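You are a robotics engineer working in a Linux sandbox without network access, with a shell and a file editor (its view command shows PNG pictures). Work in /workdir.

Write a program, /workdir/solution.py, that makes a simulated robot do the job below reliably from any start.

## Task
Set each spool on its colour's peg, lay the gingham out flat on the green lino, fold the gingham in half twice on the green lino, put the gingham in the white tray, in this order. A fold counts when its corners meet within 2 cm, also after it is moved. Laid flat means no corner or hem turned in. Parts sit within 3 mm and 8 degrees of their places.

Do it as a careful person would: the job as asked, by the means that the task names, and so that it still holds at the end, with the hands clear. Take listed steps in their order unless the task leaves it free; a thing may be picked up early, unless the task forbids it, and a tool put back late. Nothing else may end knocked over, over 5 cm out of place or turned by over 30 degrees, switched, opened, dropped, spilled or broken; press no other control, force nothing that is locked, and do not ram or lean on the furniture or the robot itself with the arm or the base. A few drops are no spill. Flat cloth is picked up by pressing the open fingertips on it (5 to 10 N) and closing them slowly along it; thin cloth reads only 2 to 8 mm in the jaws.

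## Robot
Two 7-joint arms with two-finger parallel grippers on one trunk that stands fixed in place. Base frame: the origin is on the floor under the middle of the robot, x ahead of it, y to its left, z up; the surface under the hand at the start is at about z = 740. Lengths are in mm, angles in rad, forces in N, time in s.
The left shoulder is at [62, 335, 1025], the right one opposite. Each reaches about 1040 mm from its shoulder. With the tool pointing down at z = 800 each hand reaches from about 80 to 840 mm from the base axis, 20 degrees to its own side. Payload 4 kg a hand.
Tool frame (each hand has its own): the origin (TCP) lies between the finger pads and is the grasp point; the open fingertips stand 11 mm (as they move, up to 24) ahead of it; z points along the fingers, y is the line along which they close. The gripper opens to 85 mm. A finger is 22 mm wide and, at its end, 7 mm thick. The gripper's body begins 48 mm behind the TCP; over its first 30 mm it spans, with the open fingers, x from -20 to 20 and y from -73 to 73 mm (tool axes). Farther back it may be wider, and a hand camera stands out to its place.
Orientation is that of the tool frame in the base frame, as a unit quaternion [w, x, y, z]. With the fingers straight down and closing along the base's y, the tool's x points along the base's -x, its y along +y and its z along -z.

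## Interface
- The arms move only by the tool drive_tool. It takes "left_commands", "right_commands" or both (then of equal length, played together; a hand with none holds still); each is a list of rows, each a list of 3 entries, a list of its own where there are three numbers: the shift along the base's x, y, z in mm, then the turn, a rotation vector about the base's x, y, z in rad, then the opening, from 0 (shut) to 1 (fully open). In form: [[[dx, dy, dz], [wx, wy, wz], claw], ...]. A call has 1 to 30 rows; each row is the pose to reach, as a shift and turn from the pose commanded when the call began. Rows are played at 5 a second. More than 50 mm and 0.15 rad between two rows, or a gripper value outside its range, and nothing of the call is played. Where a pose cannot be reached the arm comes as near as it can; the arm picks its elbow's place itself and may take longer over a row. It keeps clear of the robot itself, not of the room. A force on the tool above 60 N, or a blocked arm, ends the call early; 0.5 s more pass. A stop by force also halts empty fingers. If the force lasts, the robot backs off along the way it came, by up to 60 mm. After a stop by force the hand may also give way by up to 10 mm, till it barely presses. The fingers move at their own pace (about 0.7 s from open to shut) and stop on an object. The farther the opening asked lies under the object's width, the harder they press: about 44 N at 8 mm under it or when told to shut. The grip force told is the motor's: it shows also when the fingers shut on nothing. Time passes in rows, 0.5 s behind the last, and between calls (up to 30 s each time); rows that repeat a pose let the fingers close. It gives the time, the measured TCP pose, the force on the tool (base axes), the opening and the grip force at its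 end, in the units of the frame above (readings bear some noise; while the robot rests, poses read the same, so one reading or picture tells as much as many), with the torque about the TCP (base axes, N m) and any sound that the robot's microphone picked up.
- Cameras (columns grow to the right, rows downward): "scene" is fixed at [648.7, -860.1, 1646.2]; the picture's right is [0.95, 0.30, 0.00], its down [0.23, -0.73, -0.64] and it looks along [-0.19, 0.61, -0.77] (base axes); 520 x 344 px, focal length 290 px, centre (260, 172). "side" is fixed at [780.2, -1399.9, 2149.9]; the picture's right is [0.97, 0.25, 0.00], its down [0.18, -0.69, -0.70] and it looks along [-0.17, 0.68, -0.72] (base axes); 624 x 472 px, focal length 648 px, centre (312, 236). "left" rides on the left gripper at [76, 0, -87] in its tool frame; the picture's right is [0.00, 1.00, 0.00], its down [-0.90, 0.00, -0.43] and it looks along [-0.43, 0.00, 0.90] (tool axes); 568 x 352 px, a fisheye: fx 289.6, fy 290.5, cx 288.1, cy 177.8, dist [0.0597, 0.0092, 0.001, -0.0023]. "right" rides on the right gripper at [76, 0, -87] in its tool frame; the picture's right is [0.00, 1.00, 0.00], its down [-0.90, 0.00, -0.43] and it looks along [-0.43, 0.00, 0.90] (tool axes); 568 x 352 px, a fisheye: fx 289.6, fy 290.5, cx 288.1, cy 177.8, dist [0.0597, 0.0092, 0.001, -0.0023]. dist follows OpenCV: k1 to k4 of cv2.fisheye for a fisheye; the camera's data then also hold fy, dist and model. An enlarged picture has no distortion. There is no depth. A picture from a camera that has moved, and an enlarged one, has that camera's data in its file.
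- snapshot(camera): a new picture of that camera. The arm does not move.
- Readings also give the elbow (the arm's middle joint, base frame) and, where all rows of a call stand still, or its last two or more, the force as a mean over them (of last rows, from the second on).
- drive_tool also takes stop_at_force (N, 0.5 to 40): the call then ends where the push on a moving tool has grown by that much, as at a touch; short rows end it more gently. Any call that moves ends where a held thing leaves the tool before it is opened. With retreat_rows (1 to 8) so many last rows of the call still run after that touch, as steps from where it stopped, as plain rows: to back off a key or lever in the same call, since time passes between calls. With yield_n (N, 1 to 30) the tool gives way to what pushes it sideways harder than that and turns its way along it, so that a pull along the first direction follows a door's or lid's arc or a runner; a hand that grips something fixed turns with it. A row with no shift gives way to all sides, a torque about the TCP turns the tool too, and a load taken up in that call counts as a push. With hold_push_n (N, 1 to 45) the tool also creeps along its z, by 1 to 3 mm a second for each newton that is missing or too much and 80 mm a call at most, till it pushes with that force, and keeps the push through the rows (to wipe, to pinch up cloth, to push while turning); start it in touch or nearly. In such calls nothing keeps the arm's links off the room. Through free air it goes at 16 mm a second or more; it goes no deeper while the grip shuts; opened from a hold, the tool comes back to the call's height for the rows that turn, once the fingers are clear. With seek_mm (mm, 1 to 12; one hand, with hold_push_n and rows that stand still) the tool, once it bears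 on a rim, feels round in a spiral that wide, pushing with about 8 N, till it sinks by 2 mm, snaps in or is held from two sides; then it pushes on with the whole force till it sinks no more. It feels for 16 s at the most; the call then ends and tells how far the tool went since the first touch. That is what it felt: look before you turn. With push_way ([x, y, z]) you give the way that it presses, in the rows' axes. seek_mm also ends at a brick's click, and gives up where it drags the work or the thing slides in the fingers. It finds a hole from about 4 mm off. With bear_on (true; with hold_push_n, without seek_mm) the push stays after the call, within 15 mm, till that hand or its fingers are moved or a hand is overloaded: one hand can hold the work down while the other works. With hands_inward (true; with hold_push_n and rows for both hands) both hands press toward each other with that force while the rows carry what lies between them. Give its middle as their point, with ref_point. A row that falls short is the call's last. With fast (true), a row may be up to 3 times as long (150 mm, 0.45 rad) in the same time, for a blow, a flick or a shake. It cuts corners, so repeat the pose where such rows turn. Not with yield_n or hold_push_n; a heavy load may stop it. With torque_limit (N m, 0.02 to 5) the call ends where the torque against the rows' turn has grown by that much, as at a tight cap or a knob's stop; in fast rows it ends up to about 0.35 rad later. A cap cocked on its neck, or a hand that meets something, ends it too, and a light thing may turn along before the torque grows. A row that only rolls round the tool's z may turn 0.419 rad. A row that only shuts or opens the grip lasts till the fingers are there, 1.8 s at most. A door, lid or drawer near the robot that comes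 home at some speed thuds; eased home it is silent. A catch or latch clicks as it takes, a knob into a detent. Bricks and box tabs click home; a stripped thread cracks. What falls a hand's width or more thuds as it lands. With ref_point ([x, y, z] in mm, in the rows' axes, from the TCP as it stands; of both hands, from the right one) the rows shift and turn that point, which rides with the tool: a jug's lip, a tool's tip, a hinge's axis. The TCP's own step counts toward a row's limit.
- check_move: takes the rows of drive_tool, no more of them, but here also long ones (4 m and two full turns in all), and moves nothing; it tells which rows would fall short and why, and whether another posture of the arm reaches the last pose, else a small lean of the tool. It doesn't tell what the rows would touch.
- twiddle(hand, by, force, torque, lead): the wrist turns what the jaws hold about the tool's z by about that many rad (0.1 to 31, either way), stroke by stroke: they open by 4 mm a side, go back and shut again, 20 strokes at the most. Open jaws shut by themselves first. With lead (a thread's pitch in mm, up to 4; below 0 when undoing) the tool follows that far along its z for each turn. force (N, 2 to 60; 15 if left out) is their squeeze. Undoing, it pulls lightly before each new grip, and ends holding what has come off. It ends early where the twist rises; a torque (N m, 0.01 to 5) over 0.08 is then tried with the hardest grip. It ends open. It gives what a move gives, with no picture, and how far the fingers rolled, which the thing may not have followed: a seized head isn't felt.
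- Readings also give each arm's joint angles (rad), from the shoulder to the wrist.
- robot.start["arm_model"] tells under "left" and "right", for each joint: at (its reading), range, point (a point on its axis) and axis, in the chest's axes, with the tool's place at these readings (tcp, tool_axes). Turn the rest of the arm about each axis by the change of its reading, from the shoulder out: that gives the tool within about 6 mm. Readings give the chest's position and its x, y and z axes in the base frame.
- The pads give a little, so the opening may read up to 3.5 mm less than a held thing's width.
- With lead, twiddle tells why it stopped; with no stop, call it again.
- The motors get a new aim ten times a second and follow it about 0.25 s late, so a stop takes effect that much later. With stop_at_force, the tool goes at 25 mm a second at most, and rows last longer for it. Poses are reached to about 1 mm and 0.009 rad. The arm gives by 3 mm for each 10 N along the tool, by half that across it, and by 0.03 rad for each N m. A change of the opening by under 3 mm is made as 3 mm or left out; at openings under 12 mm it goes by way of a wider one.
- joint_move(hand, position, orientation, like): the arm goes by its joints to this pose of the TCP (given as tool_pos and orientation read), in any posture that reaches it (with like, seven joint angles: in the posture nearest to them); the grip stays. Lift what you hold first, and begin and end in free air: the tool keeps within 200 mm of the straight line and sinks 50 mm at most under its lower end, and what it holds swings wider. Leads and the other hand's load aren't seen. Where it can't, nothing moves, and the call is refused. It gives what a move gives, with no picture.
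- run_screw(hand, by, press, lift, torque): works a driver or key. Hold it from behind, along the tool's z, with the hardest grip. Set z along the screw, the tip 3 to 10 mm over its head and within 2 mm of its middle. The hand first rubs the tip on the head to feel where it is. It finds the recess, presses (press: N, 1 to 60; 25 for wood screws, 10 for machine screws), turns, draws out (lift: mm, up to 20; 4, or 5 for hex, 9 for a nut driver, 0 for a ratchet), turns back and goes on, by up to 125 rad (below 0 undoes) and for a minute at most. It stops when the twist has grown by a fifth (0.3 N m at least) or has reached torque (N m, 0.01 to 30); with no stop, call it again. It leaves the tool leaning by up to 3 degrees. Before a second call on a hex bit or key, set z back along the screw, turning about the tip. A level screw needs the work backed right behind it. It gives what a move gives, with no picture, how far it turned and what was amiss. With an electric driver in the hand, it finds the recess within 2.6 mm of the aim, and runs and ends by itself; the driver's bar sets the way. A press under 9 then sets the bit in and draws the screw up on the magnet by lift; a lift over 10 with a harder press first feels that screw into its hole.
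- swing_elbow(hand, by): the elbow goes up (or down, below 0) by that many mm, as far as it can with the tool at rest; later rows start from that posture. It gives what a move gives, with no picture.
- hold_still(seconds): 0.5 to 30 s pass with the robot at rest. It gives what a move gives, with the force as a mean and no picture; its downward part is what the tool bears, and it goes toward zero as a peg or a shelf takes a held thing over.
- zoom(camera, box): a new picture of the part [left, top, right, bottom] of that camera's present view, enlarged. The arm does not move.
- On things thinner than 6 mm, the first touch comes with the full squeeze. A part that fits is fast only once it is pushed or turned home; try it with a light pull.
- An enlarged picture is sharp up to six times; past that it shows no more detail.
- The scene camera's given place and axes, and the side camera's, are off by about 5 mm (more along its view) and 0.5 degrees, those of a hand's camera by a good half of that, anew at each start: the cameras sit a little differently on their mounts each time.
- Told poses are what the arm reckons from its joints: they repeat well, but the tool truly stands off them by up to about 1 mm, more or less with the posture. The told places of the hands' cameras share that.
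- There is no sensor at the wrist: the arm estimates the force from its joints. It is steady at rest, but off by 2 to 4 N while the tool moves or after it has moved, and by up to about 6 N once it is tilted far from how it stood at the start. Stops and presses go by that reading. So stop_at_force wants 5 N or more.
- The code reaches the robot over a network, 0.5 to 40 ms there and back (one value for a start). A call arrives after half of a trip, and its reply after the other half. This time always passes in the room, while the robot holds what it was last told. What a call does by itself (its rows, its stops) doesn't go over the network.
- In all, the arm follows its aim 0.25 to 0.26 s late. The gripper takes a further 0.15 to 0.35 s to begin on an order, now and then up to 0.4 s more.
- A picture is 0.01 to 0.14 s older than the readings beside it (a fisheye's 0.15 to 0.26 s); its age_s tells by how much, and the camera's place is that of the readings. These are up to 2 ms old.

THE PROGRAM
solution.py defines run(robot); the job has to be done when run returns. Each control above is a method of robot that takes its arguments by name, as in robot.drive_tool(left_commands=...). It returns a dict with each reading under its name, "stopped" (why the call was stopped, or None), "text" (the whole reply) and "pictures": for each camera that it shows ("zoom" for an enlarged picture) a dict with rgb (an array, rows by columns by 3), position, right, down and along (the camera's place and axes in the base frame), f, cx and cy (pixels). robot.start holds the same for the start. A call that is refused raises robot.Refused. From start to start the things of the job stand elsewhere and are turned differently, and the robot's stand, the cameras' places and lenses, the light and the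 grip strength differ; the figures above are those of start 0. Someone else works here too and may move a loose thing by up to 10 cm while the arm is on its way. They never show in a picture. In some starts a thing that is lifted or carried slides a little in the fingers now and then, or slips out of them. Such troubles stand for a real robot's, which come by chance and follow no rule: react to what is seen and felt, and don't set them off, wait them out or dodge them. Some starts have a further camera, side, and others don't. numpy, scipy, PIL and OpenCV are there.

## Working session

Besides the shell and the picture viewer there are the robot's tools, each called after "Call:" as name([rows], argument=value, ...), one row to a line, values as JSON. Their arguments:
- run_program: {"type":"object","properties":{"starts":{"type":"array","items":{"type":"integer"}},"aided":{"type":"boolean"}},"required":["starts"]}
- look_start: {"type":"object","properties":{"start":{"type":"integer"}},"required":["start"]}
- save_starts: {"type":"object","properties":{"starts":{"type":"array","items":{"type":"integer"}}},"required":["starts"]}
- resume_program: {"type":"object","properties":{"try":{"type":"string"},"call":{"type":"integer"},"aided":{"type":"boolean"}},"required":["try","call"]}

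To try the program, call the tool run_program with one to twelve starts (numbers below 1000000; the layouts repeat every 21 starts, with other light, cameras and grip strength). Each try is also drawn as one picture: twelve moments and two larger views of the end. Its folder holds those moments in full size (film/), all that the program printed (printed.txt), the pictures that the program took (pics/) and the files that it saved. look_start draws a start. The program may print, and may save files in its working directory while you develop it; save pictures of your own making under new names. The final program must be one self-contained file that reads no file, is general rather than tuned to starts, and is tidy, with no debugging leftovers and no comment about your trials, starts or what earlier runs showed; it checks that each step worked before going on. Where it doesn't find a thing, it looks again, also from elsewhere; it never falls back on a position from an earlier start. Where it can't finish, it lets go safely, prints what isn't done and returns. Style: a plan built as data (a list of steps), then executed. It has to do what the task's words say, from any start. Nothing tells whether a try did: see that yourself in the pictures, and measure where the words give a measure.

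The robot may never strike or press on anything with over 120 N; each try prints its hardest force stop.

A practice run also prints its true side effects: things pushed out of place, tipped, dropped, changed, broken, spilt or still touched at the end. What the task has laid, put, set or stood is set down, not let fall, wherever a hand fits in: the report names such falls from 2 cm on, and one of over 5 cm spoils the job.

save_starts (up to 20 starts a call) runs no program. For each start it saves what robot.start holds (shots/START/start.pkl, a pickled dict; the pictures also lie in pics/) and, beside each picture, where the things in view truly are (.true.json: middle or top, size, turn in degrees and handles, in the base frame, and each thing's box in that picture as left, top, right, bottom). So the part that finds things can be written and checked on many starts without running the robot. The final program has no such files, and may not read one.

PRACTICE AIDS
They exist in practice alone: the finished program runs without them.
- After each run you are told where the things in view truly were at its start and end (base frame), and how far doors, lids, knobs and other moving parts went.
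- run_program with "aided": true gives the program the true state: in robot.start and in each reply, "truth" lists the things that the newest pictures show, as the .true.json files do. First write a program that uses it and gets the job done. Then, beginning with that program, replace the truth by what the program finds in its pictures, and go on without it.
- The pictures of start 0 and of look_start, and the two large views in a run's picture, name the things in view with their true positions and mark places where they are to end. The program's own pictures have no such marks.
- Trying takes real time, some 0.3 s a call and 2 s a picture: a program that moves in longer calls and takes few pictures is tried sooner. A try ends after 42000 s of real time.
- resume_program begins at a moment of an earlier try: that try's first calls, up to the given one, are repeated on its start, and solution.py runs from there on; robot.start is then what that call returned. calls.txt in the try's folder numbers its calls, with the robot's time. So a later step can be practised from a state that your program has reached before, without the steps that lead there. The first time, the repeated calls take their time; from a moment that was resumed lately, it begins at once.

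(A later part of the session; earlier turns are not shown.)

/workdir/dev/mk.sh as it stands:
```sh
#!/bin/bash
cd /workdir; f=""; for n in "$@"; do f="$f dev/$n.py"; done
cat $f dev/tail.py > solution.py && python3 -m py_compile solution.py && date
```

```bash
cd /workdir && wc -l dev/*.py | tail -120 | sort -n | tail -20 && cat dev/all.sh && cat dev/fold.py
```

```text
    44 dev/plan.py
    45 dev/e73.py
    47 dev/e74.py
    61 dev/seecloth_v1.py
    68 dev/tray.py
    83 dev/fold_v1.py
   125 dev/seecloth.py
   171 dev/fold_v2.py
   183 dev/fold_v4.py
   183 dev/fold_v6.py
   185 dev/motion.py
   187 dev/fold_v7.py
   188 dev/fold_v5.py
   194 dev/fold_v3.py
   196 dev/fold_v8.py
   267 dev/spools.py
   280 dev/fold.py
   291 dev/fold_v9.py
   308 dev/see.py
  7203 total
#!/bin/bash
/workdir/dev/mk.sh motion see seecloth bench spools tray cloth fold plan log clog x full "$@"


# ---------------------------------------------------------------- folding

FOLD_X, FOLD_DRAG, FOLD_WIDTH, FOLD_STROKE = 365.0, 330.0, 44.0, 20.0
FOLD_TILT = 0.17
EDGE_DEPTH, EDGE_LEAN, EAR = 26.0, 0.98, 34.0
CORNER_FALL, HEM_SLACK, FOLD_LEAD = np.array([36.0, 32.0]), 10.0, 13.0
SIDEWAYS_POSTURE = [-1.2, 1.3, -1.2, 1.9, 0.25, 0.9, 1.7]
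TRAILER, STEER = 135.0, 0.62


def fingertips(pose):
    return pose.p + tip_ahead(0) * pose.axes[:, 2]


def by_fingertips(point, yaw, lean=(0.0, 0.0), hand=None):
    """The pose with the shut fingertips at this point; for a given hand, leaning as that one needs to reach it."""
    pose = Pose(point, yaw, lean, 0)
    pose = pose.shifted(point - fingertips(pose))
    pose = reachable(hand, pose) if hand else pose
    return pose.shifted(point - fingertips(pose))


def tow_path(hitch, facing, goal, way):
    """The places and headings of a towed cloth's front that bring it to the goal, heading about that way."""
    path = []
    while (goal - hitch) @ way > 1 and len(path) < 60:
        axle = hitch - TRAILER * toward(facing)
        aim = goal + ((axle - goal) @ way + 110) * way
        steer = np.clip(3 * wrap(heading(aim - axle) - facing), -STEER, STEER)
        step = min(15.0, (goal - hitch) @ way + 1)
        hitch, facing = hitch + step * toward(facing + steer), facing + step * np.sin(steer) / TRAILER
        path.append((hitch, facing, (goal - hitch) @ way))
    return path


class Folder:
    """Folds the cloth twice and tows it into the tray."""

    def __init__(self, cloth, tray):
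        self.cloth, self.tray, self.bench, self.arms = cloth, tray, cloth.bench, cloth.arms
        self.fold_way = self.depth = self.breadth = self.hem = None

    def plan_fold(self, way):
        """Notes where the new fold is to face and how large the cloth should be then."""
        sheet = self.cloth.sheet
        self.fold_way, self.depth, self.breadth = way, sheet.extent(way).mean() / 2, sheet.extent(across(way)).mean()

    def check_fold(self, outline):
        """Layers that do not lie on each other make the outline larger than half the cloth."""
        self.cloth.sheet = sheet = Sheet(outline)
        deeper, broader = sheet.extent(self.fold_way) - self.depth, sheet.extent(across(self.fold_way)) - self.breadth
        state(f"FOLD deeper {deeper} broader {broader} flaw {sheet.flaw:.1f} miss {miss()}")  # dev
        if abs(deeper).max() > 14 or abs(broader).max() > 18 or sheet.flaw > 15:
            raise Trouble("the corners do not meet")

    def take_middle(self):
        """Pinches both ends of the stripe's edge that runs across the middle of the cloth."""
        cloth, bench = self.cloth, self.bench
        ends = dict(zip(HANDS, cloth.sheet.edge_middles(toward(np.pi / 2))[::2]))
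        span = ends["left"] - ends["right"]
        way, inward = across(unit(span)), {hand: -side_of(hand) * unit(span) for hand in HANDS}
        wave = 1j * np.sign(stripes(cloth.view, ends["right"], way, unit(span), norm(span) - 4).imag)

        def pose(hand):
            return over_table(ends[hand] + FROM_HEM * inward[hand], heading(span) + np.pi * (hand == "right"), FOLD_WIDTH)

        bench.travel_both({hand: pose(hand).shifted(52 * UP).but(width=FULL_OPENING) for hand in HANDS})
        for hand in HANDS:
            view = Map([bench.picture(hand, FINGERTIPS)], TABLE + 2, ends[hand], 60, 0.5)
            seen = stripes(view, ends[hand], way, inward[hand], 4 + CHECK)
            print("  middle off", round(np.angle(seen / wave) / (2 * np.pi) * CHECK, 1), round(abs(seen), 3))  # dev
            ends[hand] = ends[hand] + np.angle(seen / wave) / (2 * np.pi) * CHECK * way
        cloth.pinch({hand: pose(hand) for hand in HANDS})

    def fold_once(self):
        """Lifts the cloth by the middles of its side hems till both halves hang, and lays it down toward the robot."""
        cloth, arms = self.cloth, self.arms
        self.plan_fold(toward(np.pi))
        self.hem = self.depth
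        self.take_middle()
        left, right = (fingertips(arms.pose(hand))[:2] for hand in HANDS)
        gap, end = norm(left - right) + 1, np.array([FOLD_X, cloth.place[1]])

        def stage(xy, height, line=np.pi / 2):
            return {hand: by_fingertips(at(xy + side_of(hand) * gap / 2 * toward(line), TABLE + height),
                                        line + np.pi * (hand == "right"), hand=hand) for hand in HANDS}

        cloth.move_abreast([stage((left + right) / 2, height, heading(left - right)) for height in (98, self.depth + 13)] +
                           [stage(end + [FOLD_DRAG, 0], self.depth + 13)], step=30)
        arms.rest(1.0)
        state("hang")  # dev
        cloth.check_hold(HANDS)
        way_down = ((FOLD_DRAG, self.depth - 12), (0.65 * FOLD_DRAG, self.depth - 45), (60, 26), (35, 11), (FOLD_STROKE - 5, 8))
        cloth.move_abreast([stage(end + [back, 0], height) for back, height in way_down], step=25)
        arms.grip({hand: 34 for hand in HANDS})
        cloth.press(HANDS, 3)
        cloth.bear({hand: [arms.pose(hand).shifted([-FOLD_STROKE, 0, 0])] for hand in HANDS}, 3)
        arms.move({hand: [arms.pose(hand).shifted([-8, 0, rise]) for rise in (20, 60)] for hand in HANDS}, step=15)
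        self.check_fold(cloth.inspect(end + [self.depth / 2, 0])[0])

    def take_fold(self, place, way, depth):
        """Pins the cloth that deep behind a fold which faces that way, and sweeps the fold against the pinning left finger."""
        hand, cloth, arms = "left", self.cloth, self.arms

        def pose(shut):
            width = (1 - shut) * (depth + 12)
            height = 4.5 - width / 2 * np.sin(FOLD_TILT) + tip_ahead(width) - tip_ahead(0)
            middle = place + (6 - depth / 2 - 0.42 * shut * (depth + 12)) * way
            return by_fingertips(at(middle, TABLE + height), heading(-way) + np.pi / 2, -FOLD_TILT * way, hand).but(width=width)

        self.bench.travel_both({hand: pose(0).shifted(12 * UP)})
        cloth.press([hand], PINCH_PUSH)
        sunk = (arms.pose(hand).p - pose(0).p) * UP
        cloth.bear({hand: [pose(shut).shifted(sunk) for shut in np.linspace(0, 1, 8)[1:]]}, PINCH_PUSH)
        cloth.bear({hand: [arms.pose(hand).but(width=0)]}, PINCH_PUSH)
        cloth.rise([hand], 20)
        state(f"fold taken 20 {miss()}")  # dev
        return cloth.holds([hand])

    def take_edge(self, place, yaw, way, width, aside, least):
        """Shuts the right hand on both faces of a raised edge; it comes in low and that much aside, pointing that way."""
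        bench, arms = self.bench, self.arms
        pose = by_fingertips(place + aside, yaw, EDGE_LEAN * way).but(width=width)
        wait, close, grip = (pose.shifted(deep * pose.axes[:, 2]) for deep in (-100, -30, EDGE_DEPTH))
        bench.swing_to("right", wait.shifted(at(-40 * way, 90)), SIDEWAYS_POSTURE)
        print("  joints", arms.last["right_joint angles"])  # dev
        bench.go("right", wait, close, step=25)
        eye(bench, "right")  # dev
        bench.go("right", grip, step=15)
        eye(bench, "right")  # dev
        arms.go("right", *[grip.blend(grip.shifted(-aside).but(width=14), t) for t in (0.25, 0.5, 0.75, 1)])
        arms.grip({"right": 0})
        state("pinched K"); eye(bench, "right")  # dev
        if arms.opening("right") < least:
            raise Trouble("not all the layers are in the fingers")

    def take_end(self):
        """Raises the right end's hems by the fold till they run straight up from their corners, and takes them near those."""
        cloth, sheet = self.cloth, self.cloth.sheet
        self.bench.park("right")
        for _ in range(3):
            end, other_end, corner = (sheet.corner(way) for way in ((-1, -1), (-1, 1), (1, -1)))
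            along, hem = unit(other_end - end), unit(corner - end)
            if self.take_fold(end + 13 * along, across(along), 20):
                break
            self.arms.grip({"left": FULL_OPENING})
            sheet = Sheet(cloth.inspect(sheet.middle)[0])
        cloth.check_hold(["left"])
        corner, reach = at(end + self.hem * hem, TABLE + 4), self.hem - 13
        ways = [unit(at(inward * along - np.cos(slope) * hem, np.sin(slope))) for slope, inward in ((0.35, 0.14), (0.65, 0.23), (0.97, 0.35))]
        self.bench.go("left", *[by_fingertips(corner + reach * way, np.pi / 2, (0.25, -0.25), "left") for way in ways], step=20)
        state(f"K seen {corner} {reach:.0f}")  # dev
        self.take_edge(corner + EAR * ways[-1] - at(4 * (along + hem), 0), np.pi + heading(along), along,
                       FULL_OPENING, at(-14 * hem, 0), 1.9)
        return reach - EAR - 3

    def lower_corner(self, start):
        """Where the corners that stay on the lino are seen, and the way of their hem from there."""
        view = Map([self.bench.picture("right", WIDE)], TABLE + 4, start + [0, 230], 100)
        patch = view.seen & (view.warmth > 0.11) & (self.bench.table.at(self.cloth.wood, view.xy) < 0.5)
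        outlines = view.outlines(view.grown(view.grown(patch & (view.xy[..., 1] > start[1] + 165), -1.5), 1.5))
        top(view, outlines[:1])  # dev
        corner = max(find_corners(view, outlines[0]) if outlines else [], key=lambda corner: corner.xy.sum(), default=None)
        inward = corner and corner.hem_toward(corner.xy - [100, 0]).along
        state(f"K+ seen {corner.xy} q {corner.quality:.2f} from start {corner.xy - start} inward {np.degrees(wrap(heading(inward) - np.pi)):.1f}")  # dev
        if not corner or norm(corner.xy - start - [10, 235]) > 60 or inward[0] > -0.9:
            raise Trouble("the lower corners are out of place")
        return corner.xy, inward

    def turn_over(self, gap):
        """Carries the held end over the other one and lays its corners on those that it sees there."""
        cloth, arms = self.cloth, self.arms

        def stage(xy, height, turned, tilt, inward=toward(np.pi), landed=0.0):
            turn = wrap(heading(inward) - np.pi)
            span = (gap - landed * HEM_SLACK) * inward - landed * FOLD_LEAD * across(inward)
            return {"left": by_fingertips(at(xy + span, TABLE + height), np.pi / 2 + turned * np.pi + turn,
                                          (0.45 - 0.1 * turned, 0), "left"),
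                    "right": by_fingertips(at(xy, TABLE + height), 2 * np.pi + turn, (-0.38 * np.sin(turned * np.pi), tilt), "right")}

        now = {hand: arms.pose(hand) for hand in HANDS}
        start = np.array([FOLD_X + 15 + gap, min(fingertips(now["left"])[1], -120)])
        level, spans, stages = stage(start, 170, 0.1, 0.5), [norm(fingertips(now["right"]) - fingertips(now["left"])), gap], []
        for t in (0.25, 0.5, 0.75, 1):
            left, right = (now[hand].blend(level[hand], t) for hand in HANDS)
            span = fingertips(right) - fingertips(left)
            stages.append({"left": left, "right": right.shifted(np.interp(t, [0, 1], spans) * unit(span) - span)})
        cloth.move_abreast(stages + [stage(start - [0, 30], 145, 0.1, 0.5)], step=25)
        state("hem level")  # dev
        cloth.check_hold(HANDS)
        way_over = ((20, 135, 0.35, 0.2), (90, 135, 0.55, 0.0), (145, 95, 0.9, -0.2))
        cloth.move_abreast([stage(start + [0, ahead], *rest) for ahead, *rest in way_over], step=20)
        cloth.check_hold(HANDS)
        corner, inward = self.lower_corner(start)
        self.fold_way = back = across(inward)
        end = corner + CORNER_FALL @ [inward, back] + HEM_SLACK * inward
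        cloth.move_abreast([stage(end + short * back, height, 1, -0.2, inward, landed)
                            for short, height, landed in ((30, 48, 0.7), (8, 22, 1), (0, 13, 1))], step=15)
        state(f"laid {miss()} {fingertips(arms.pose('right'))}")  # dev
        self.brush_down("left", inward)
        arms.go("right", arms.pose("right").shifted(at(-HEM_SLACK * inward, 0)))
        self.brush_down("right", -back)
        return corner + self.breadth / 2 * inward + self.depth / 2 * back

    def brush_down(self, hand, way):
        """Opens the hand and tips over, that way, the edge that stood between its fingers."""
        self.arms.grip({hand: 24})
        self.arms.go(hand, *[self.arms.pose(hand).shifted(at(out * way, rise)) for out, rise in ((30, -1), (36, 20), (36, 60))], step=12)

    def fold_twice(self):
        """Takes the right end of the folded cloth by its two corners and lays it on the left end."""
        self.plan_fold(toward(-np.pi / 2))
        near = self.turn_over(self.take_end())
        self.bench.go_home()
        self.check_fold(self.find_square(near))

    def find_square(self, near):
        """The outline of the folded cloth that lies about there, on the lino or in the tray."""
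        tray = self.tray
        self.bench.park("left")
        view = Map([self.bench.look("right", near, 400, box=WIDE)], TABLE + 6, near, 230)
        in_tray, at_tray = (view.box(tray.middle, tray.way, half, half) for half in (TRAY_INSIDE, TRAY_HALF + 22))
        white = np.percentile(view.saturation[in_tray & view.seen], 25) if (in_tray & view.seen).any() else 0
        cloth = view.gingham((self.bench.table.at(self.cloth.wood, view.xy) > 0.5) & ~in_tray)
        cloth &= ~at_tray | (view.saturation > white + 0.11)
        outlines = view.outlines(view.grown(view.grown(view.grown(view.grown(cloth, -2), 10), -20), 12))
        top(view, outlines[:1])  # dev
        if not outlines or area(outlines[0]) < 100 ** 2:
            raise Trouble("the folded gingham is not where it was")
        return view.outlines(view.filled(hull(view.xy[cloth & view.grown(view.filled(outlines[0]), 5)])))[0]

    def take_front(self):
        """Raises the near end of the second fold with the left hand, so that the right one can take its middle."""
        cloth, arms, sheet = self.cloth, self.arms, self.cloth.sheet
        near, far = sheet.corner((-1, -1)), sheet.corner((1, -1))
        along = unit(far - near)
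        back = across(along)
        self.bench.park("right")
        if not self.take_fold(near + 13 * along, -back, 28):
            raise Trouble("the fingers missed the fold")
        low = arms.pose("left")
        raised = [by_fingertips(at(near + out * along + deep * back, TABLE + height), low.yaw, height / 160 * (along - 0.7 * back), "left")
                  for out, deep, height in ((16, 25, 35), (24, 30, 62))]
        self.bench.go("left", *raised, step=20)
        state(f"hang O {miss()}")  # dev
        self.take_edge(at((near + far) / 2 + 6 * along + 3 * back, TABLE + 45), np.pi + heading(along), back, 66, 8 * UP, 2.8)
        self.bench.go("left", raised[0], step=20)
        arms.grip({"left": 24})
        self.bench.go("left", *[arms.pose("left").shifted(at(-30 * along, rise)) for rise in (25, 100)], step=20)
        state(f"hem held {miss()}"); eye(self.bench, "left")  # dev
        self.bench.park("left")

    def tow(self):
        """Draws the folded cloth by its second fold over the rim into the tray."""
        hand, arms, tray = "right", self.arms, self.tray
        self.take_front()
        held, lead = arms.pose(hand), self.depth / 2 - EDGE_DEPTH
        path = tow_path(fingertips(held)[:2], heading(-held.lean), tray.middle + lead * tray.way, tray.way)
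        poses = [by_fingertips(at(p, TABLE + min(np.interp(left, [0, 25, 70], [14, 34, 58]), 38 + 5 * i)), f + 1.5 * np.pi,
                               -np.interp(left, [0, 70], [0.3, EDGE_LEAN]) * toward(f)) for i, (p, f, left) in enumerate(path)]
        while len(poses) > 4 and STEPWISE:  # dev
            arms.go(hand, *poses[:4]); poses = poses[4:]; state(f"hem towed {miss()}"); eye(self.bench, hand)  # dev
        self.bench.go(hand, *poses)
        state(f"hem landed {miss()}")  # dev
        self.fold_way = toward(path[-1][1])
        self.brush_down(hand, self.fold_way)

    def put_away(self):
        self.tray.find()
        self.check_fold(self.find_square(self.cloth.sheet.middle))
        self.tow()
        self.bench.go_home()
        self.tray.find()
        outline = self.find_square(self.tray.middle)
        state(f"TRAY over {self.tray.overhang(outline):.0f}")  # dev
        self.check_fold(outline)
        if self.tray.overhang(outline) > 3:
            raise Trouble("the gingham is not inside the tray")
```

```bash
cd /workdir && cat dev/plan.py && cat dev/tray.py | head -150
```

```text
# ---------------------------------------------------------------- the plan

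Step = collections.namedtuple("Step", "name act let_go steps_back")
MOST_SETBACKS = 8


def make_plan(bench):
    spools, tray = Spools(bench), Tray(bench)
    cloth = Cloth(bench, spools, tray)
    folder = Folder(cloth, tray)
    return [
        Step("look the table over", bench.get_ready, bench.go_home, 0),
        Step("set each spool on its peg", spools.set_all, spools.recover, 0),
        Step("make room on the lino", cloth.make_room, cloth.let_go, 0),
        Step("lay the gingham out flat", cloth.lay_flat, cloth.let_go, 0),
        Step("fold the gingham in half", folder.fold_once, cloth.let_go, 1),
        Step("fold it in half again", folder.fold_twice, cloth.let_go, 2),
        Step("put the gingham in the tray", folder.put_away, cloth.let_go, 3),
        Step("see that the spools are still on their pegs", spools.set_all, spools.recover, 0),
        Step("take the hands clear", bench.go_home, bench.go_home, 0),
    ]


def run(robot):
    plan, done, setbacks = make_plan(Bench(robot)), 0, 0
    plan = dev_plan(robot, plan)  # dev
    while done < len(plan):
        step = plan[done]
        try:
            print(stamp(), "==", step.name)  # dev
            step.act()
            done += 1
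        except Exception as trouble:
            print(_tb.format_exc()[-500:]) if not isinstance(trouble, Trouble) else 0  # dev
            print(f"could not {step.name}: {trouble}")
            with contextlib.suppress(Trouble, robot.Refused):
                step.let_go()
            done, setbacks = done - step.steps_back, setbacks + 1
            if setbacks > MOST_SETBACKS:
                print("not done:", "; ".join(left.name for left in plan[done:]))
                return
    print("the job is done")


# ---------------------------------------------------------------- the tray

TRAY_HALF, TRAY_INSIDE, TRAY_RIM, TRAY_PLAY = 130.0, 126.0, TABLE + 30, 42.0


def whiteness(view):
    return view.seen & (view.saturation < 0.25) & (view.rgb[..., 2] > 1.15 * view.ground[..., 2])


def fit_tray(view, near):
    """The middle of the white square that lies about there and the way its sides run, most nearly along -y; or None."""
    white, side = blur(whiteness(view), 1.5), np.linspace(-100, 100, 9)
    best = np.array([near[0], near[1], -np.pi / 2])
    for span, swing, gap in ((104, np.pi / 4, 11), (10, 0.1, 3), (2, 0.02, 1.5)):
        trials = best + lattice(*[np.linspace(-limit, limit, 27) for limit in (span, span, swing)])
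        cos, sin = np.cos(trials[:, 2:]), np.sin(trials[:, 2:])

        def share(half):
            u, v = np.vstack([lattice(side, [-half, half]), lattice([-half, half], side)]).T
            return view.at(white, trials[:, None, :2] + np.stack([cos * u - sin * v, sin * u + cos * v], -1)).mean(1)

        contrast = share(TRAY_HALF - gap) - share(TRAY_HALF + gap)
        if gap > 10 and contrast.max() < 0.45:
            return None
        best = trials[contrast.argmax()]
    return best[:2], toward(wrap(best[2] + np.pi / 2, np.pi / 2) - np.pi / 2)


class Tray:
    """Finds the white tray, and slides it a little if it is in the way."""

    def __init__(self, bench):
        self.bench, self.arms = bench, bench.arms
        self.middle, self.way, self.picture, self.slid = None, None, None, False

    def find(self):
        """Looks at the tray from straight above."""
        bench = self.bench
        table = bench.table
        depth = table.distance(~whiteness(table)) * bench.lino
        brightest = table.xy[np.unravel_index(depth.argmax(), depth.shape)]
        bench.park("left")
        for place in [self.middle] * (self.middle is not None) + [brightest] + list(lattice((420, 620), (-450, -250, -50))):
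            for _ in range(3):
                self.picture = bench.look("right", place, 430, box=WIDE)
                found = fit_tray(Map([self.picture], TRAY_RIM, place, 290), place)
                if not found:
                    break
                if norm(found[0] - place) < 45:
                    self.middle, self.way = found
                    return
                place = found[0]
        raise Trouble("the tray is not in sight")

    def slide(self, by):
        """Pushes the tray that far along its sides, with both open fingers on its wall."""
        hand, wall = "right", self.middle - (TRAY_HALF + 11) * self.way
        pose = Pose(at(wall, TABLE + 12 + tip_ahead(FULL_OPENING)), easy_yaw(hand, wall, heading(self.way)))
        self.bench.travel(hand, pose.shifted(at(-16 * self.way, 0)))
        self.slid = True
        self.arms.go(hand, pose.shifted(at(by * self.way, 0)), stop_at_force=20)
        self.bench.go(hand, *[self.arms.pose(hand).shifted(at(-10 * self.way, rise)) for rise in (0, 60)])

    def overhang(self, outline):
        """How far the outline reaches beyond the inside of the tray."""
        return abs((outline - self.middle) @ np.array([self.way, across(self.way)]).T).max() - TRAY_INSIDE
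```

```bash
cd /workdir && cat dev/cloth.py
```

```text
# ---------------------------------------------------------------- the cloth

PINCH_WIDTH, PINCH_PUSH = 40.0, 6.0
SIDE_WIDTH, SIDE_HOLD = 35.0, 30.5
LANDING = ((44, 0.4), (33, 0.4), (24, 0.4), (14, 0.24), (5, 0.0))
GOOD_CORNER = 0.15
MOST_LAYS = 40
FACING_YAWS = {"left": np.pi / 2, "right": 3 * np.pi / 2}


def yaw_along(hand, way):
    """The yaw at which the fingers close along this way, so that it points to the other hand at a yaw of pi."""
    return np.pi + wrap(heading(way) + side_of(hand) * np.pi / 2)


def over_table(xy, yaw, width=PINCH_WIDTH):
    return Pose(at(xy, TABLE + tip_ahead(width) + 7), yaw, width=width)


def hem_pose(hand, hem, abreast=False):
    """The pose just over the cloth in which the fingers close along the hem; abreast, with the camera over the cloth."""
    if abreast:
        return over_table(hem.xy + 12 * hem.inward + (SIDE_HOLD - FROM_SIDE) * hem.along,
                          easy_yaw(hand, hem.xy, heading(-hem.inward), 2 * np.pi), SIDE_WIDTH)
    return over_table(hem.xy + FROM_HEM * hem.inward, yaw_along(hand, hem.along))


def arms_apart(poses):
    """How far each hand is from the other arm, seen from above."""
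    return min(np.linalg.norm(np.linspace(SHOULDER[hand], poses[hand].p, 40)[:, :2] - poses[other(hand)].p[:2], axis=1).min()
               for hand in HANDS)


class Cloth:
    """Lays the gingham out flat."""

    def __init__(self, bench, spools, tray):
        self.bench, self.arms, self.spools, self.tray = bench, bench.arms, spools, tray
        self.place = self.strip = self.near_end = self.far_end = self.wood = self.levels = self.view = self.sheet = None
        self.last_way = 1

    def choose_place(self):
        """Looks the table over and finds the widest strip of free lino."""
        self.bench.survey()
        view, lino = self.bench.table, self.bench.lino
        cloth = view.gingham()
        bare = view.grown(view.grown(view.lino | view.grown(cloth, 12), 12), -12)
        ys, x = view.xy[:, 0, 1], 510.0
        blocked = ys[np.any(~bare & (abs(view.xy[..., 0] - x) < SIDE / 2), 1)]
        room = abs(ys[:, None] - blocked).min(1) - SIDE / 2
        y = ys[np.argmax(np.minimum(room, 50) - 0.1 * abs(ys))]
        self.place, self.strip = np.array([x, y]), (blocked[blocked < y].max(), blocked[blocked > y].min())
        ahead = ~bare & (abs(view.xy[..., 1] - y) < SIDE / 2 - 20) & (view.xy[..., 0] > x + SIDE / 2)
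        self.near_end, self.far_end = view.xy[lino, 0].min(), np.min(view.xy[ahead, 0] - 30, initial=780)
        if self.wood is None:
            self.wood = view.grown(view.grown(~view.lino & ~view.grown(cloth, 20), -3), 4)
        board = view.box(self.spools.board, self.spools.way, 170, 95)
        self.levels = {TABLE + 35: view.distance(view.grown(view.grown(self.wood & ~board, -6), 4)),
                       STAND_TOP + SPOOL_LENGTH + 2: view.distance(view.box(self.spools.stand, self.spools.way, 152, 32))}
        print(stamp(), "place", self.place, self.strip, self.near_end, self.far_end)  # dev

    def make_room(self):
        """Slides the tray a little way off if the cloth would hardly fit beside it."""
        self.choose_place()
        self.tray.find()
        lacking = SIDE + 85 - (self.strip[1] - self.strip[0])
        if lacking > 15 and not self.tray.slid:
            self.tray.slide(min(lacking, TRAY_PLAY))
            self.tray.find()
            self.wood = None
            self.choose_place()
        print(stamp(), "tray", self.tray.middle, np.degrees(heading(self.tray.way)), TRUTH.get("white tray"))  # dev

    def read(self, pictures, middle, half=330):
        self.view = view = Map(pictures, TABLE + 2, middle, half)
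        outlines = view.outlines(view.gingham(self.bench.table.at(self.wood, view.xy) > 0.5))
        if not outlines or area(outlines[0]) < (np.min(half) / 3.5) ** 2:
            raise Trouble("the gingham is not in sight")
        corners = find_corners(view, outlines[0])
        show(view, outlines[0], corners)  # dev
        return outlines[0], corners

    def inspect(self, middle):
        """The outline and corners of the cloth that lies about there, seen with both hands."""
        return self.read(self.bench.look_with_both([middle + [0, 115 * side_of(h)] for h in HANDS], 470), middle)

    def find(self):
        """The outline and corners of the cloth, wherever on the table it lies."""
        with contextlib.suppress(Trouble):
            outline, corners = self.inspect(self.place)
            if abs(outline - self.place).max() < 300:
                return outline, corners
        self.choose_place()
        return self.read(self.bench.overview, (540, -85), np.array([400, 640]))

    def can_pinch(self, hand, pose):
        return in_reach(hand, pose, 20) and abs(pose.yaw - mid_yaw(hand, pose.p)) < 2.6 \
            and clearance(self.bench.table, self.levels, pose) > 0

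    def bear(self, paths, push):
        """Takes the hands through these poses while they press down."""
        self.arms.move(paths, step=8, hold_push_n=push, push_way=[0, 0, -1])

    def press(self, hands, push):
        self.bear({hand: [self.arms.pose(hand).shifted(-4 * UP)] * 4 for hand in hands}, push)

    def gather(self, poses):
        """Presses the open fingertips on the cloth, shuts them and lifts a little."""
        self.bench.travel_both(poses)
        self.press(poses, PINCH_PUSH)
        self.bear({hand: [self.arms.pose(hand).but(width=0)] for hand in poses}, PINCH_PUSH)
        self.rise(poses, 28)
        state("pinched")  # dev
        return self.holds(poses)

    def put_back(self, poses):
        """Lowers what the fingers have gathered and draws it flat again by opening them."""
        self.arms.move({hand: [pose.but(width=0)] for hand, pose in poses.items()}, step=15)
        self.press(poses, PINCH_PUSH)
        self.bear({hand: [self.arms.pose(hand).but(width=pose.width + 2)] for hand, pose in poses.items()}, PINCH_PUSH)
        self.rise(poses, 20)

    def pinch(self, poses):
        if not self.gather(poses):
            self.put_back(poses)
            raise Trouble("the fingers missed the cloth")

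    def rise(self, hands, by):
        self.arms.move({hand: [self.arms.pose(hand).shifted(by * UP)] for hand in hands}, step=28)

    def holds(self, hands):
        return all(self.arms.opening(hand) > 0.9 for hand in hands)

    def check_hold(self, hands):
        if not self.holds(hands):
            raise Trouble("the cloth is not in the fingers")

    def take_hems(self, hems):
        """Looks at each hand's place on a hem from close by and pinches it."""
        abreast = len(hems) > 1
        self.bench.travel_both({hand: eye_pose(hand, hem.xy, 240, hem_pose(hand, hem, True).yaw if abreast else None)
                                for hand, hem in hems.items()})
        poses = {}
        for hand, hem in hems.items():
            found = [h for c in self.read([self.bench.picture(hand)], hem.xy, 130)[1] for h in c.hems
                     if norm(h.xy - hem.xy) < 25 and min(h.along @ hem.along, h.inward @ hem.inward) > 0.7]
            view = self.view
            if not found and view.at(view.warmth, hem.xy + FROM_HEM * hem.inward) < 0.11:
                raise Trouble("a corner is no longer where it was seen")
            poses[hand] = hem_pose(hand, min(found or [hem], key=lambda h: norm(h.xy - hem.xy)), abreast)
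        self.pinch(poses)

    def release(self, hands):
        self.arms.grip({hand: PINCH_WIDTH for hand in hands})
        self.rise(hands, 55)
        state("released")  # dev

    def let_go(self):
        """Lays down on the lino whatever the hands still hold, opens them and lifts them clear."""
        arms = self.arms
        holders = [hand for hand in HANDS if arms.asked[hand] == 0 and self.holds([hand])]
        for hand in HANDS:
            if hand not in holders[:1]:
                arms.grip({hand: 50})
                self.bench.lift_clear(hand)
        for hand in holders[:1]:
            with contextlib.suppress(Trouble):
                self.trail(hand)
            arms.grip({hand: 50})
        self.bench.go_home()

    def lane(self, hand):
        return self.place + [-200, -130 * side_of(hand)], self.place + [165, 25 + 180 * side_of(hand)]

    def trail(self, hand):
        """Lifts the held cloth till it hangs free and lays it out behind the hand."""
        self.bench.park(other(hand))
        first, last = self.lane(hand)
        now, yaw = self.arms.pose(hand), yaw_along(hand, first - last)
        lift = [now.but(p=at(now.p, TABLE + 200)), Pose(at((now.p[:2] + self.place) / 2, TABLE + 450), now.yaw, width=0),
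                Pose(at(first, TABLE + 470), yaw, width=0)]
        self.bench.go(hand, *[reachable(hand, pose) for pose in lift], step=35)
        self.arms.rest(1.0)
        lay = [Pose(at(first + t * (last - first), TABLE + z), yaw, width=0) for t, z in ((0.35, 300), (0.7, 130), (1, 60))]
        self.bench.go(hand, *[reachable(hand, pose) for pose in lay], step=28)
        state("trailed")  # dev
        self.check_hold([hand])

    def shake_out(self, outline):
        """Takes the heap by its top and draws it out, so that a corner trails behind."""
        view, middle = self.view, centroid(outline)
        inside = view.xy[view.grown(view.filled(outline), -15)][::23]
        options = ((hand, reachable(hand, over_table(xy, mid_yaw(hand, xy), 50)))
                   for xy in sorted(inside, key=lambda xy: norm(xy - middle))
                   for hand in sorted(HANDS, key=lambda h: norm(xy - SHOULDER[h][:2])))
        hand, pose = next((option for option in options if self.can_pinch(*option)), (None, None))
        if not hand:
            raise Trouble("the gingham is out of reach")
        self.bench.park(other(hand))
        self.bench.travel(hand, pose.shifted((20 if area(outline) < 0.35 * SIDE ** 2 else 6) * UP))
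        self.arms.grip({hand: 0})
        state("heap")  # dev
        if self.arms.opening(hand) < 1:
            self.arms.grip({hand: pose.width})
            self.pinch({hand: pose})
        return hand

    def abreast(self, middle, z, gap, yaws=None, turn=np.pi / 2):
        """Poses of the shut hands that far apart on a level line."""
        poses = {hand: Pose(at(middle + side_of(hand) * gap / 2 * toward(turn), TABLE + z),
                            yaws[hand] if yaws else np.pi, width=0) for hand in HANDS}
        return {hand: reachable(hand, within_reach(hand, pose)) for hand, pose in poses.items()}

    def move_abreast(self, stages, **options):
        self.bench.move({hand: [stage[hand] for stage in stages] for hand in HANDS}, **options)

    def gap(self):
        return norm(self.arms.pose("left").p - self.arms.pose("right").p)

    def hang(self, goal, height, yaws=None):
        """Lifts the cloth by both hands and brings them side by side over the goal."""
        now = {hand: self.arms.pose(hand) for hand in HANDS}
        line, middle = now["left"].p - now["right"].p, (now["left"].p + now["right"].p)[:2] / 2
        turn = wrap(np.pi / 2 - heading(line))
        self.move_abreast([self.abreast(middle + t * (goal - middle), z * height, norm(line[:2]) - 4,
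                                        {h: now[h].yaw + t * ((yaws[h] if yaws else np.pi) - now[h].yaw) for h in HANDS},
                                        heading(line) + t * turn)
                           for t, z in ((0, 0.33), (0.2, 0.66), (0.5, 0.95), (0.75, 1), (1, 1))], step=35)

    def draw_taut(self, middle, height, most, yaws=None):
        """Draws the hands apart till the cloth between them is taut; tells how far apart they are then."""
        for _ in range(4):
            goal = self.abreast(middle, height, max(self.gap(), most), yaws)
            free = self.arms.move({hand: [goal[hand]] for hand in HANDS}, stop_at_force=7)
            pull = (self.arms.force("right") - self.arms.force("left"))[1] / 2
            print("  stretch", round(self.gap()), round(pull, 1))  # dev
            if free or pull > 2.5:
                break
        state("taut")  # dev
        self.check_hold(HANDS)
        return self.gap() - (0 if free else 7)

    def spread(self):
        """Hangs the cloth between the hands and lays it down behind them; tells how far apart they are."""
        end = self.place[0] + SIDE / 2 - 18
        start = np.array([end - 467, self.place[1]])
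        self.hang(start, 385)
        gap = self.draw_taut(start, 385, 440)
        aside = max(gap - SIDE, 0) / 2
        self.move_abreast([self.abreast(start + [x, y], z, gap) for x, y, z in
                           ((0, 0, 368), (100, 0, 316), (422, aside, 64), (467, aside, 59))], step=25)
        state("laid")  # dev
        return gap

    def lay_by_sides(self, hems):
        """Hangs the cloth by two opposite hems, lays it down behind the hands and strokes the held pleat flat."""
        arms, way = self.arms, -np.sign(hems["left"].along[0])
        yaws = FACING_YAWS
        end = self.place + [way * (SIDE / 2 - 62), 0]
        start = np.array([np.clip(end[0] - way * 440, 215, self.far_end), end[1]])
        self.take_hems(hems)
        self.hang(start, 355, yaws)
        gap = self.draw_taut(start, 355, max(self.gap() + 6, SIDE - 28), yaws)

        def stage(xy, tips, tilt=0.0):
            poses = self.abreast(xy, tips + tip_ahead(0), gap, yaws)
            return {hand: pose.but(lean=[way * tilt, 0]).shifted(tip_ahead(0) * np.array([-way * np.sin(tilt), 0, np.cos(tilt) - 1]))
                    if tilt else pose for hand, pose in poses.items()}

        landing = [stage(end, tips, tilt) for tips, tilt in LANDING]
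        self.move_abreast([stage(start, 314), stage(start + [way * 105, 0], 276), stage(end - [way * 40, 0], 50),
                           landing[0]], step=25)
        self.move_abreast(landing[1:], step=10)
        state("lowered")  # dev
        self.press(HANDS, PINCH_PUSH)
        self.bear({hand: [arms.pose(hand).but(width=SIDE_WIDTH + 4)] for hand in HANDS}, PINCH_PUSH)
        self.bear({hand: [arms.pose(hand).shifted([way * 25, 0, 0])] for hand in HANDS}, 4)
        self.rise(HANDS, 55)
        self.last_way = way
        state("smoothed")  # dev

    def next_corner(self, holder, aim, adjacent):
        """Takes, with the free hand, the best corner of the cloth that trails behind the holder."""
        free, held = other(holder), self.arms.pose(holder)
        yaw = yaw_along(free, held.p[:2] - aim)
        options = []
        for corner in self.read([self.bench.look(free, aim, 430, yaw + np.pi / 2, WIDE)], aim, 300)[1]:
            distance = norm(corner.xy - held.p[:2])
            for hem in corner.hems:
                pose = hem_pose(free, hem)
                if self.can_pinch(free, pose) and arms_apart({free: pose, holder: held}) > 165:
                    merit = min(corner.quality, 0.45) + (235 < distance < 345) * (0.5 if adjacent else 0.2 * (corner.quality > 0.15))
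                    options.append((merit + distance / 4000 + 0.02 * hem.along @ unit(held.p[:2] - hem.xy), corner, hem))
        if not options:
            raise Trouble("no second corner is free")
        _, corner, hem = max(options, key=lambda option: option[0])
        print("  next", corner.xy, round(corner.quality, 2), round(norm(corner.xy - held.p[:2])))  # dev
        self.take_hems({free: hem})

    def open_out(self, holder, by_corner):
        """Opens the held cloth out, taking corner after corner with the free hand till two of them share a hem."""
        spread = False
        for _ in range(5):
            if not spread:
                self.trail(holder)
            aim = self.place + [-40, 0] if spread else np.mean(self.lane(holder), 0) + [-50, -45 * side_of(holder)]
            self.next_corner(holder, aim, spread)
            spread, by_corner = by_corner, True
            if spread and self.spread() < 350:
                break
            self.release([holder])
            holder = other(holder)
        self.release([hand for hand in HANDS if self.arms.asked[hand] == 0])

    def best_pair(self, outline, corners):
        """Places on two opposite hems, near the ends of the hem between them, that the hands can take together; or None."""
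        pairs, open_share = [], area(outline) / SIDE ** 2
        for left, right in itertools.permutations(corners, 2):
            line, front = left.xy - right.xy, (left.hem_toward(right.xy), right.hem_toward(left.xy))
            hems = {hand: corner.hems[corner.hems[0] is hem] for hand, corner, hem in zip(HANDS, (left, right), front)}
            shared = min(-front[0].along @ unit(line), front[1].along @ unit(line), front[0].inward @ front[1].inward) > 0.85
            square = min(-side_of(hand) * hem.inward @ unit(line) for hand, hem in hems.items()) > 0.7
            quality = min(left.quality, right.quality)
            if shared and square and 270 < norm(line) < SIDE + 25 and unit(line)[1] > 0.6 and (quality > 0.2 or open_share > 0.65) \
                    and all(self.can_pinch(hand, hem_pose(hand, hem, True)) for hand, hem in hems.items()):
                pairs.append((quality + min(norm(line), SIDE) / 200 + 0.3 * self.last_way * front[0].inward[0], hems))
        return max(pairs, key=lambda pair: pair[0])[1] if pairs else None

    def lay_flat(self):
        """Lays the cloth down by a hem again and again; where that gains nothing, opens it out anew from a corner."""
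        self.last_way, widest, idle = 1, 0, 0
        for attempt in range(MOST_LAYS):
            self.bench.untwist()
            outline, corners = self.find()
            self.sheet = Sheet(outline)
            print("  sheet", self.sheet.sides, round(self.sheet.flaw, 1), round(self.sheet.area / SIDE ** 2, 3))  # dev
            if self.sheet.is_flat():
                return
            idle = 0 if self.sheet.area > 1.015 * widest else idle + 1
            widest = max(widest, self.sheet.area)
            pair = self.best_pair(outline, corners) if idle < (2 if widest < 0.9 * SIDE ** 2 else 5) else None
            singles = [(hand, hem) for c in corners if c.quality > GOOD_CORNER for hem in c.hems
                       for hand in sorted(HANDS, key=lambda h: -side_of(h) * (c.xy - self.place)[1])
                       if self.can_pinch(hand, hem_pose(hand, hem))]
            try:
                if pair:
                    self.lay_by_sides(pair)
                    continue
                self.last_way, widest = 1, 0
                if singles:
                    hand, hem = singles[attempt % len(singles) if idle else 0]
                    self.bench.park(other(hand))
                    self.take_hems({hand: hem})
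                    self.open_out(hand, True)
                else:
                    self.open_out(self.shake_out(outline), False)
            except Trouble as trouble:
                print(f"gingham: {trouble}; looking again")
                self.let_go()
        raise Trouble("the gingham does not lie flat")
```

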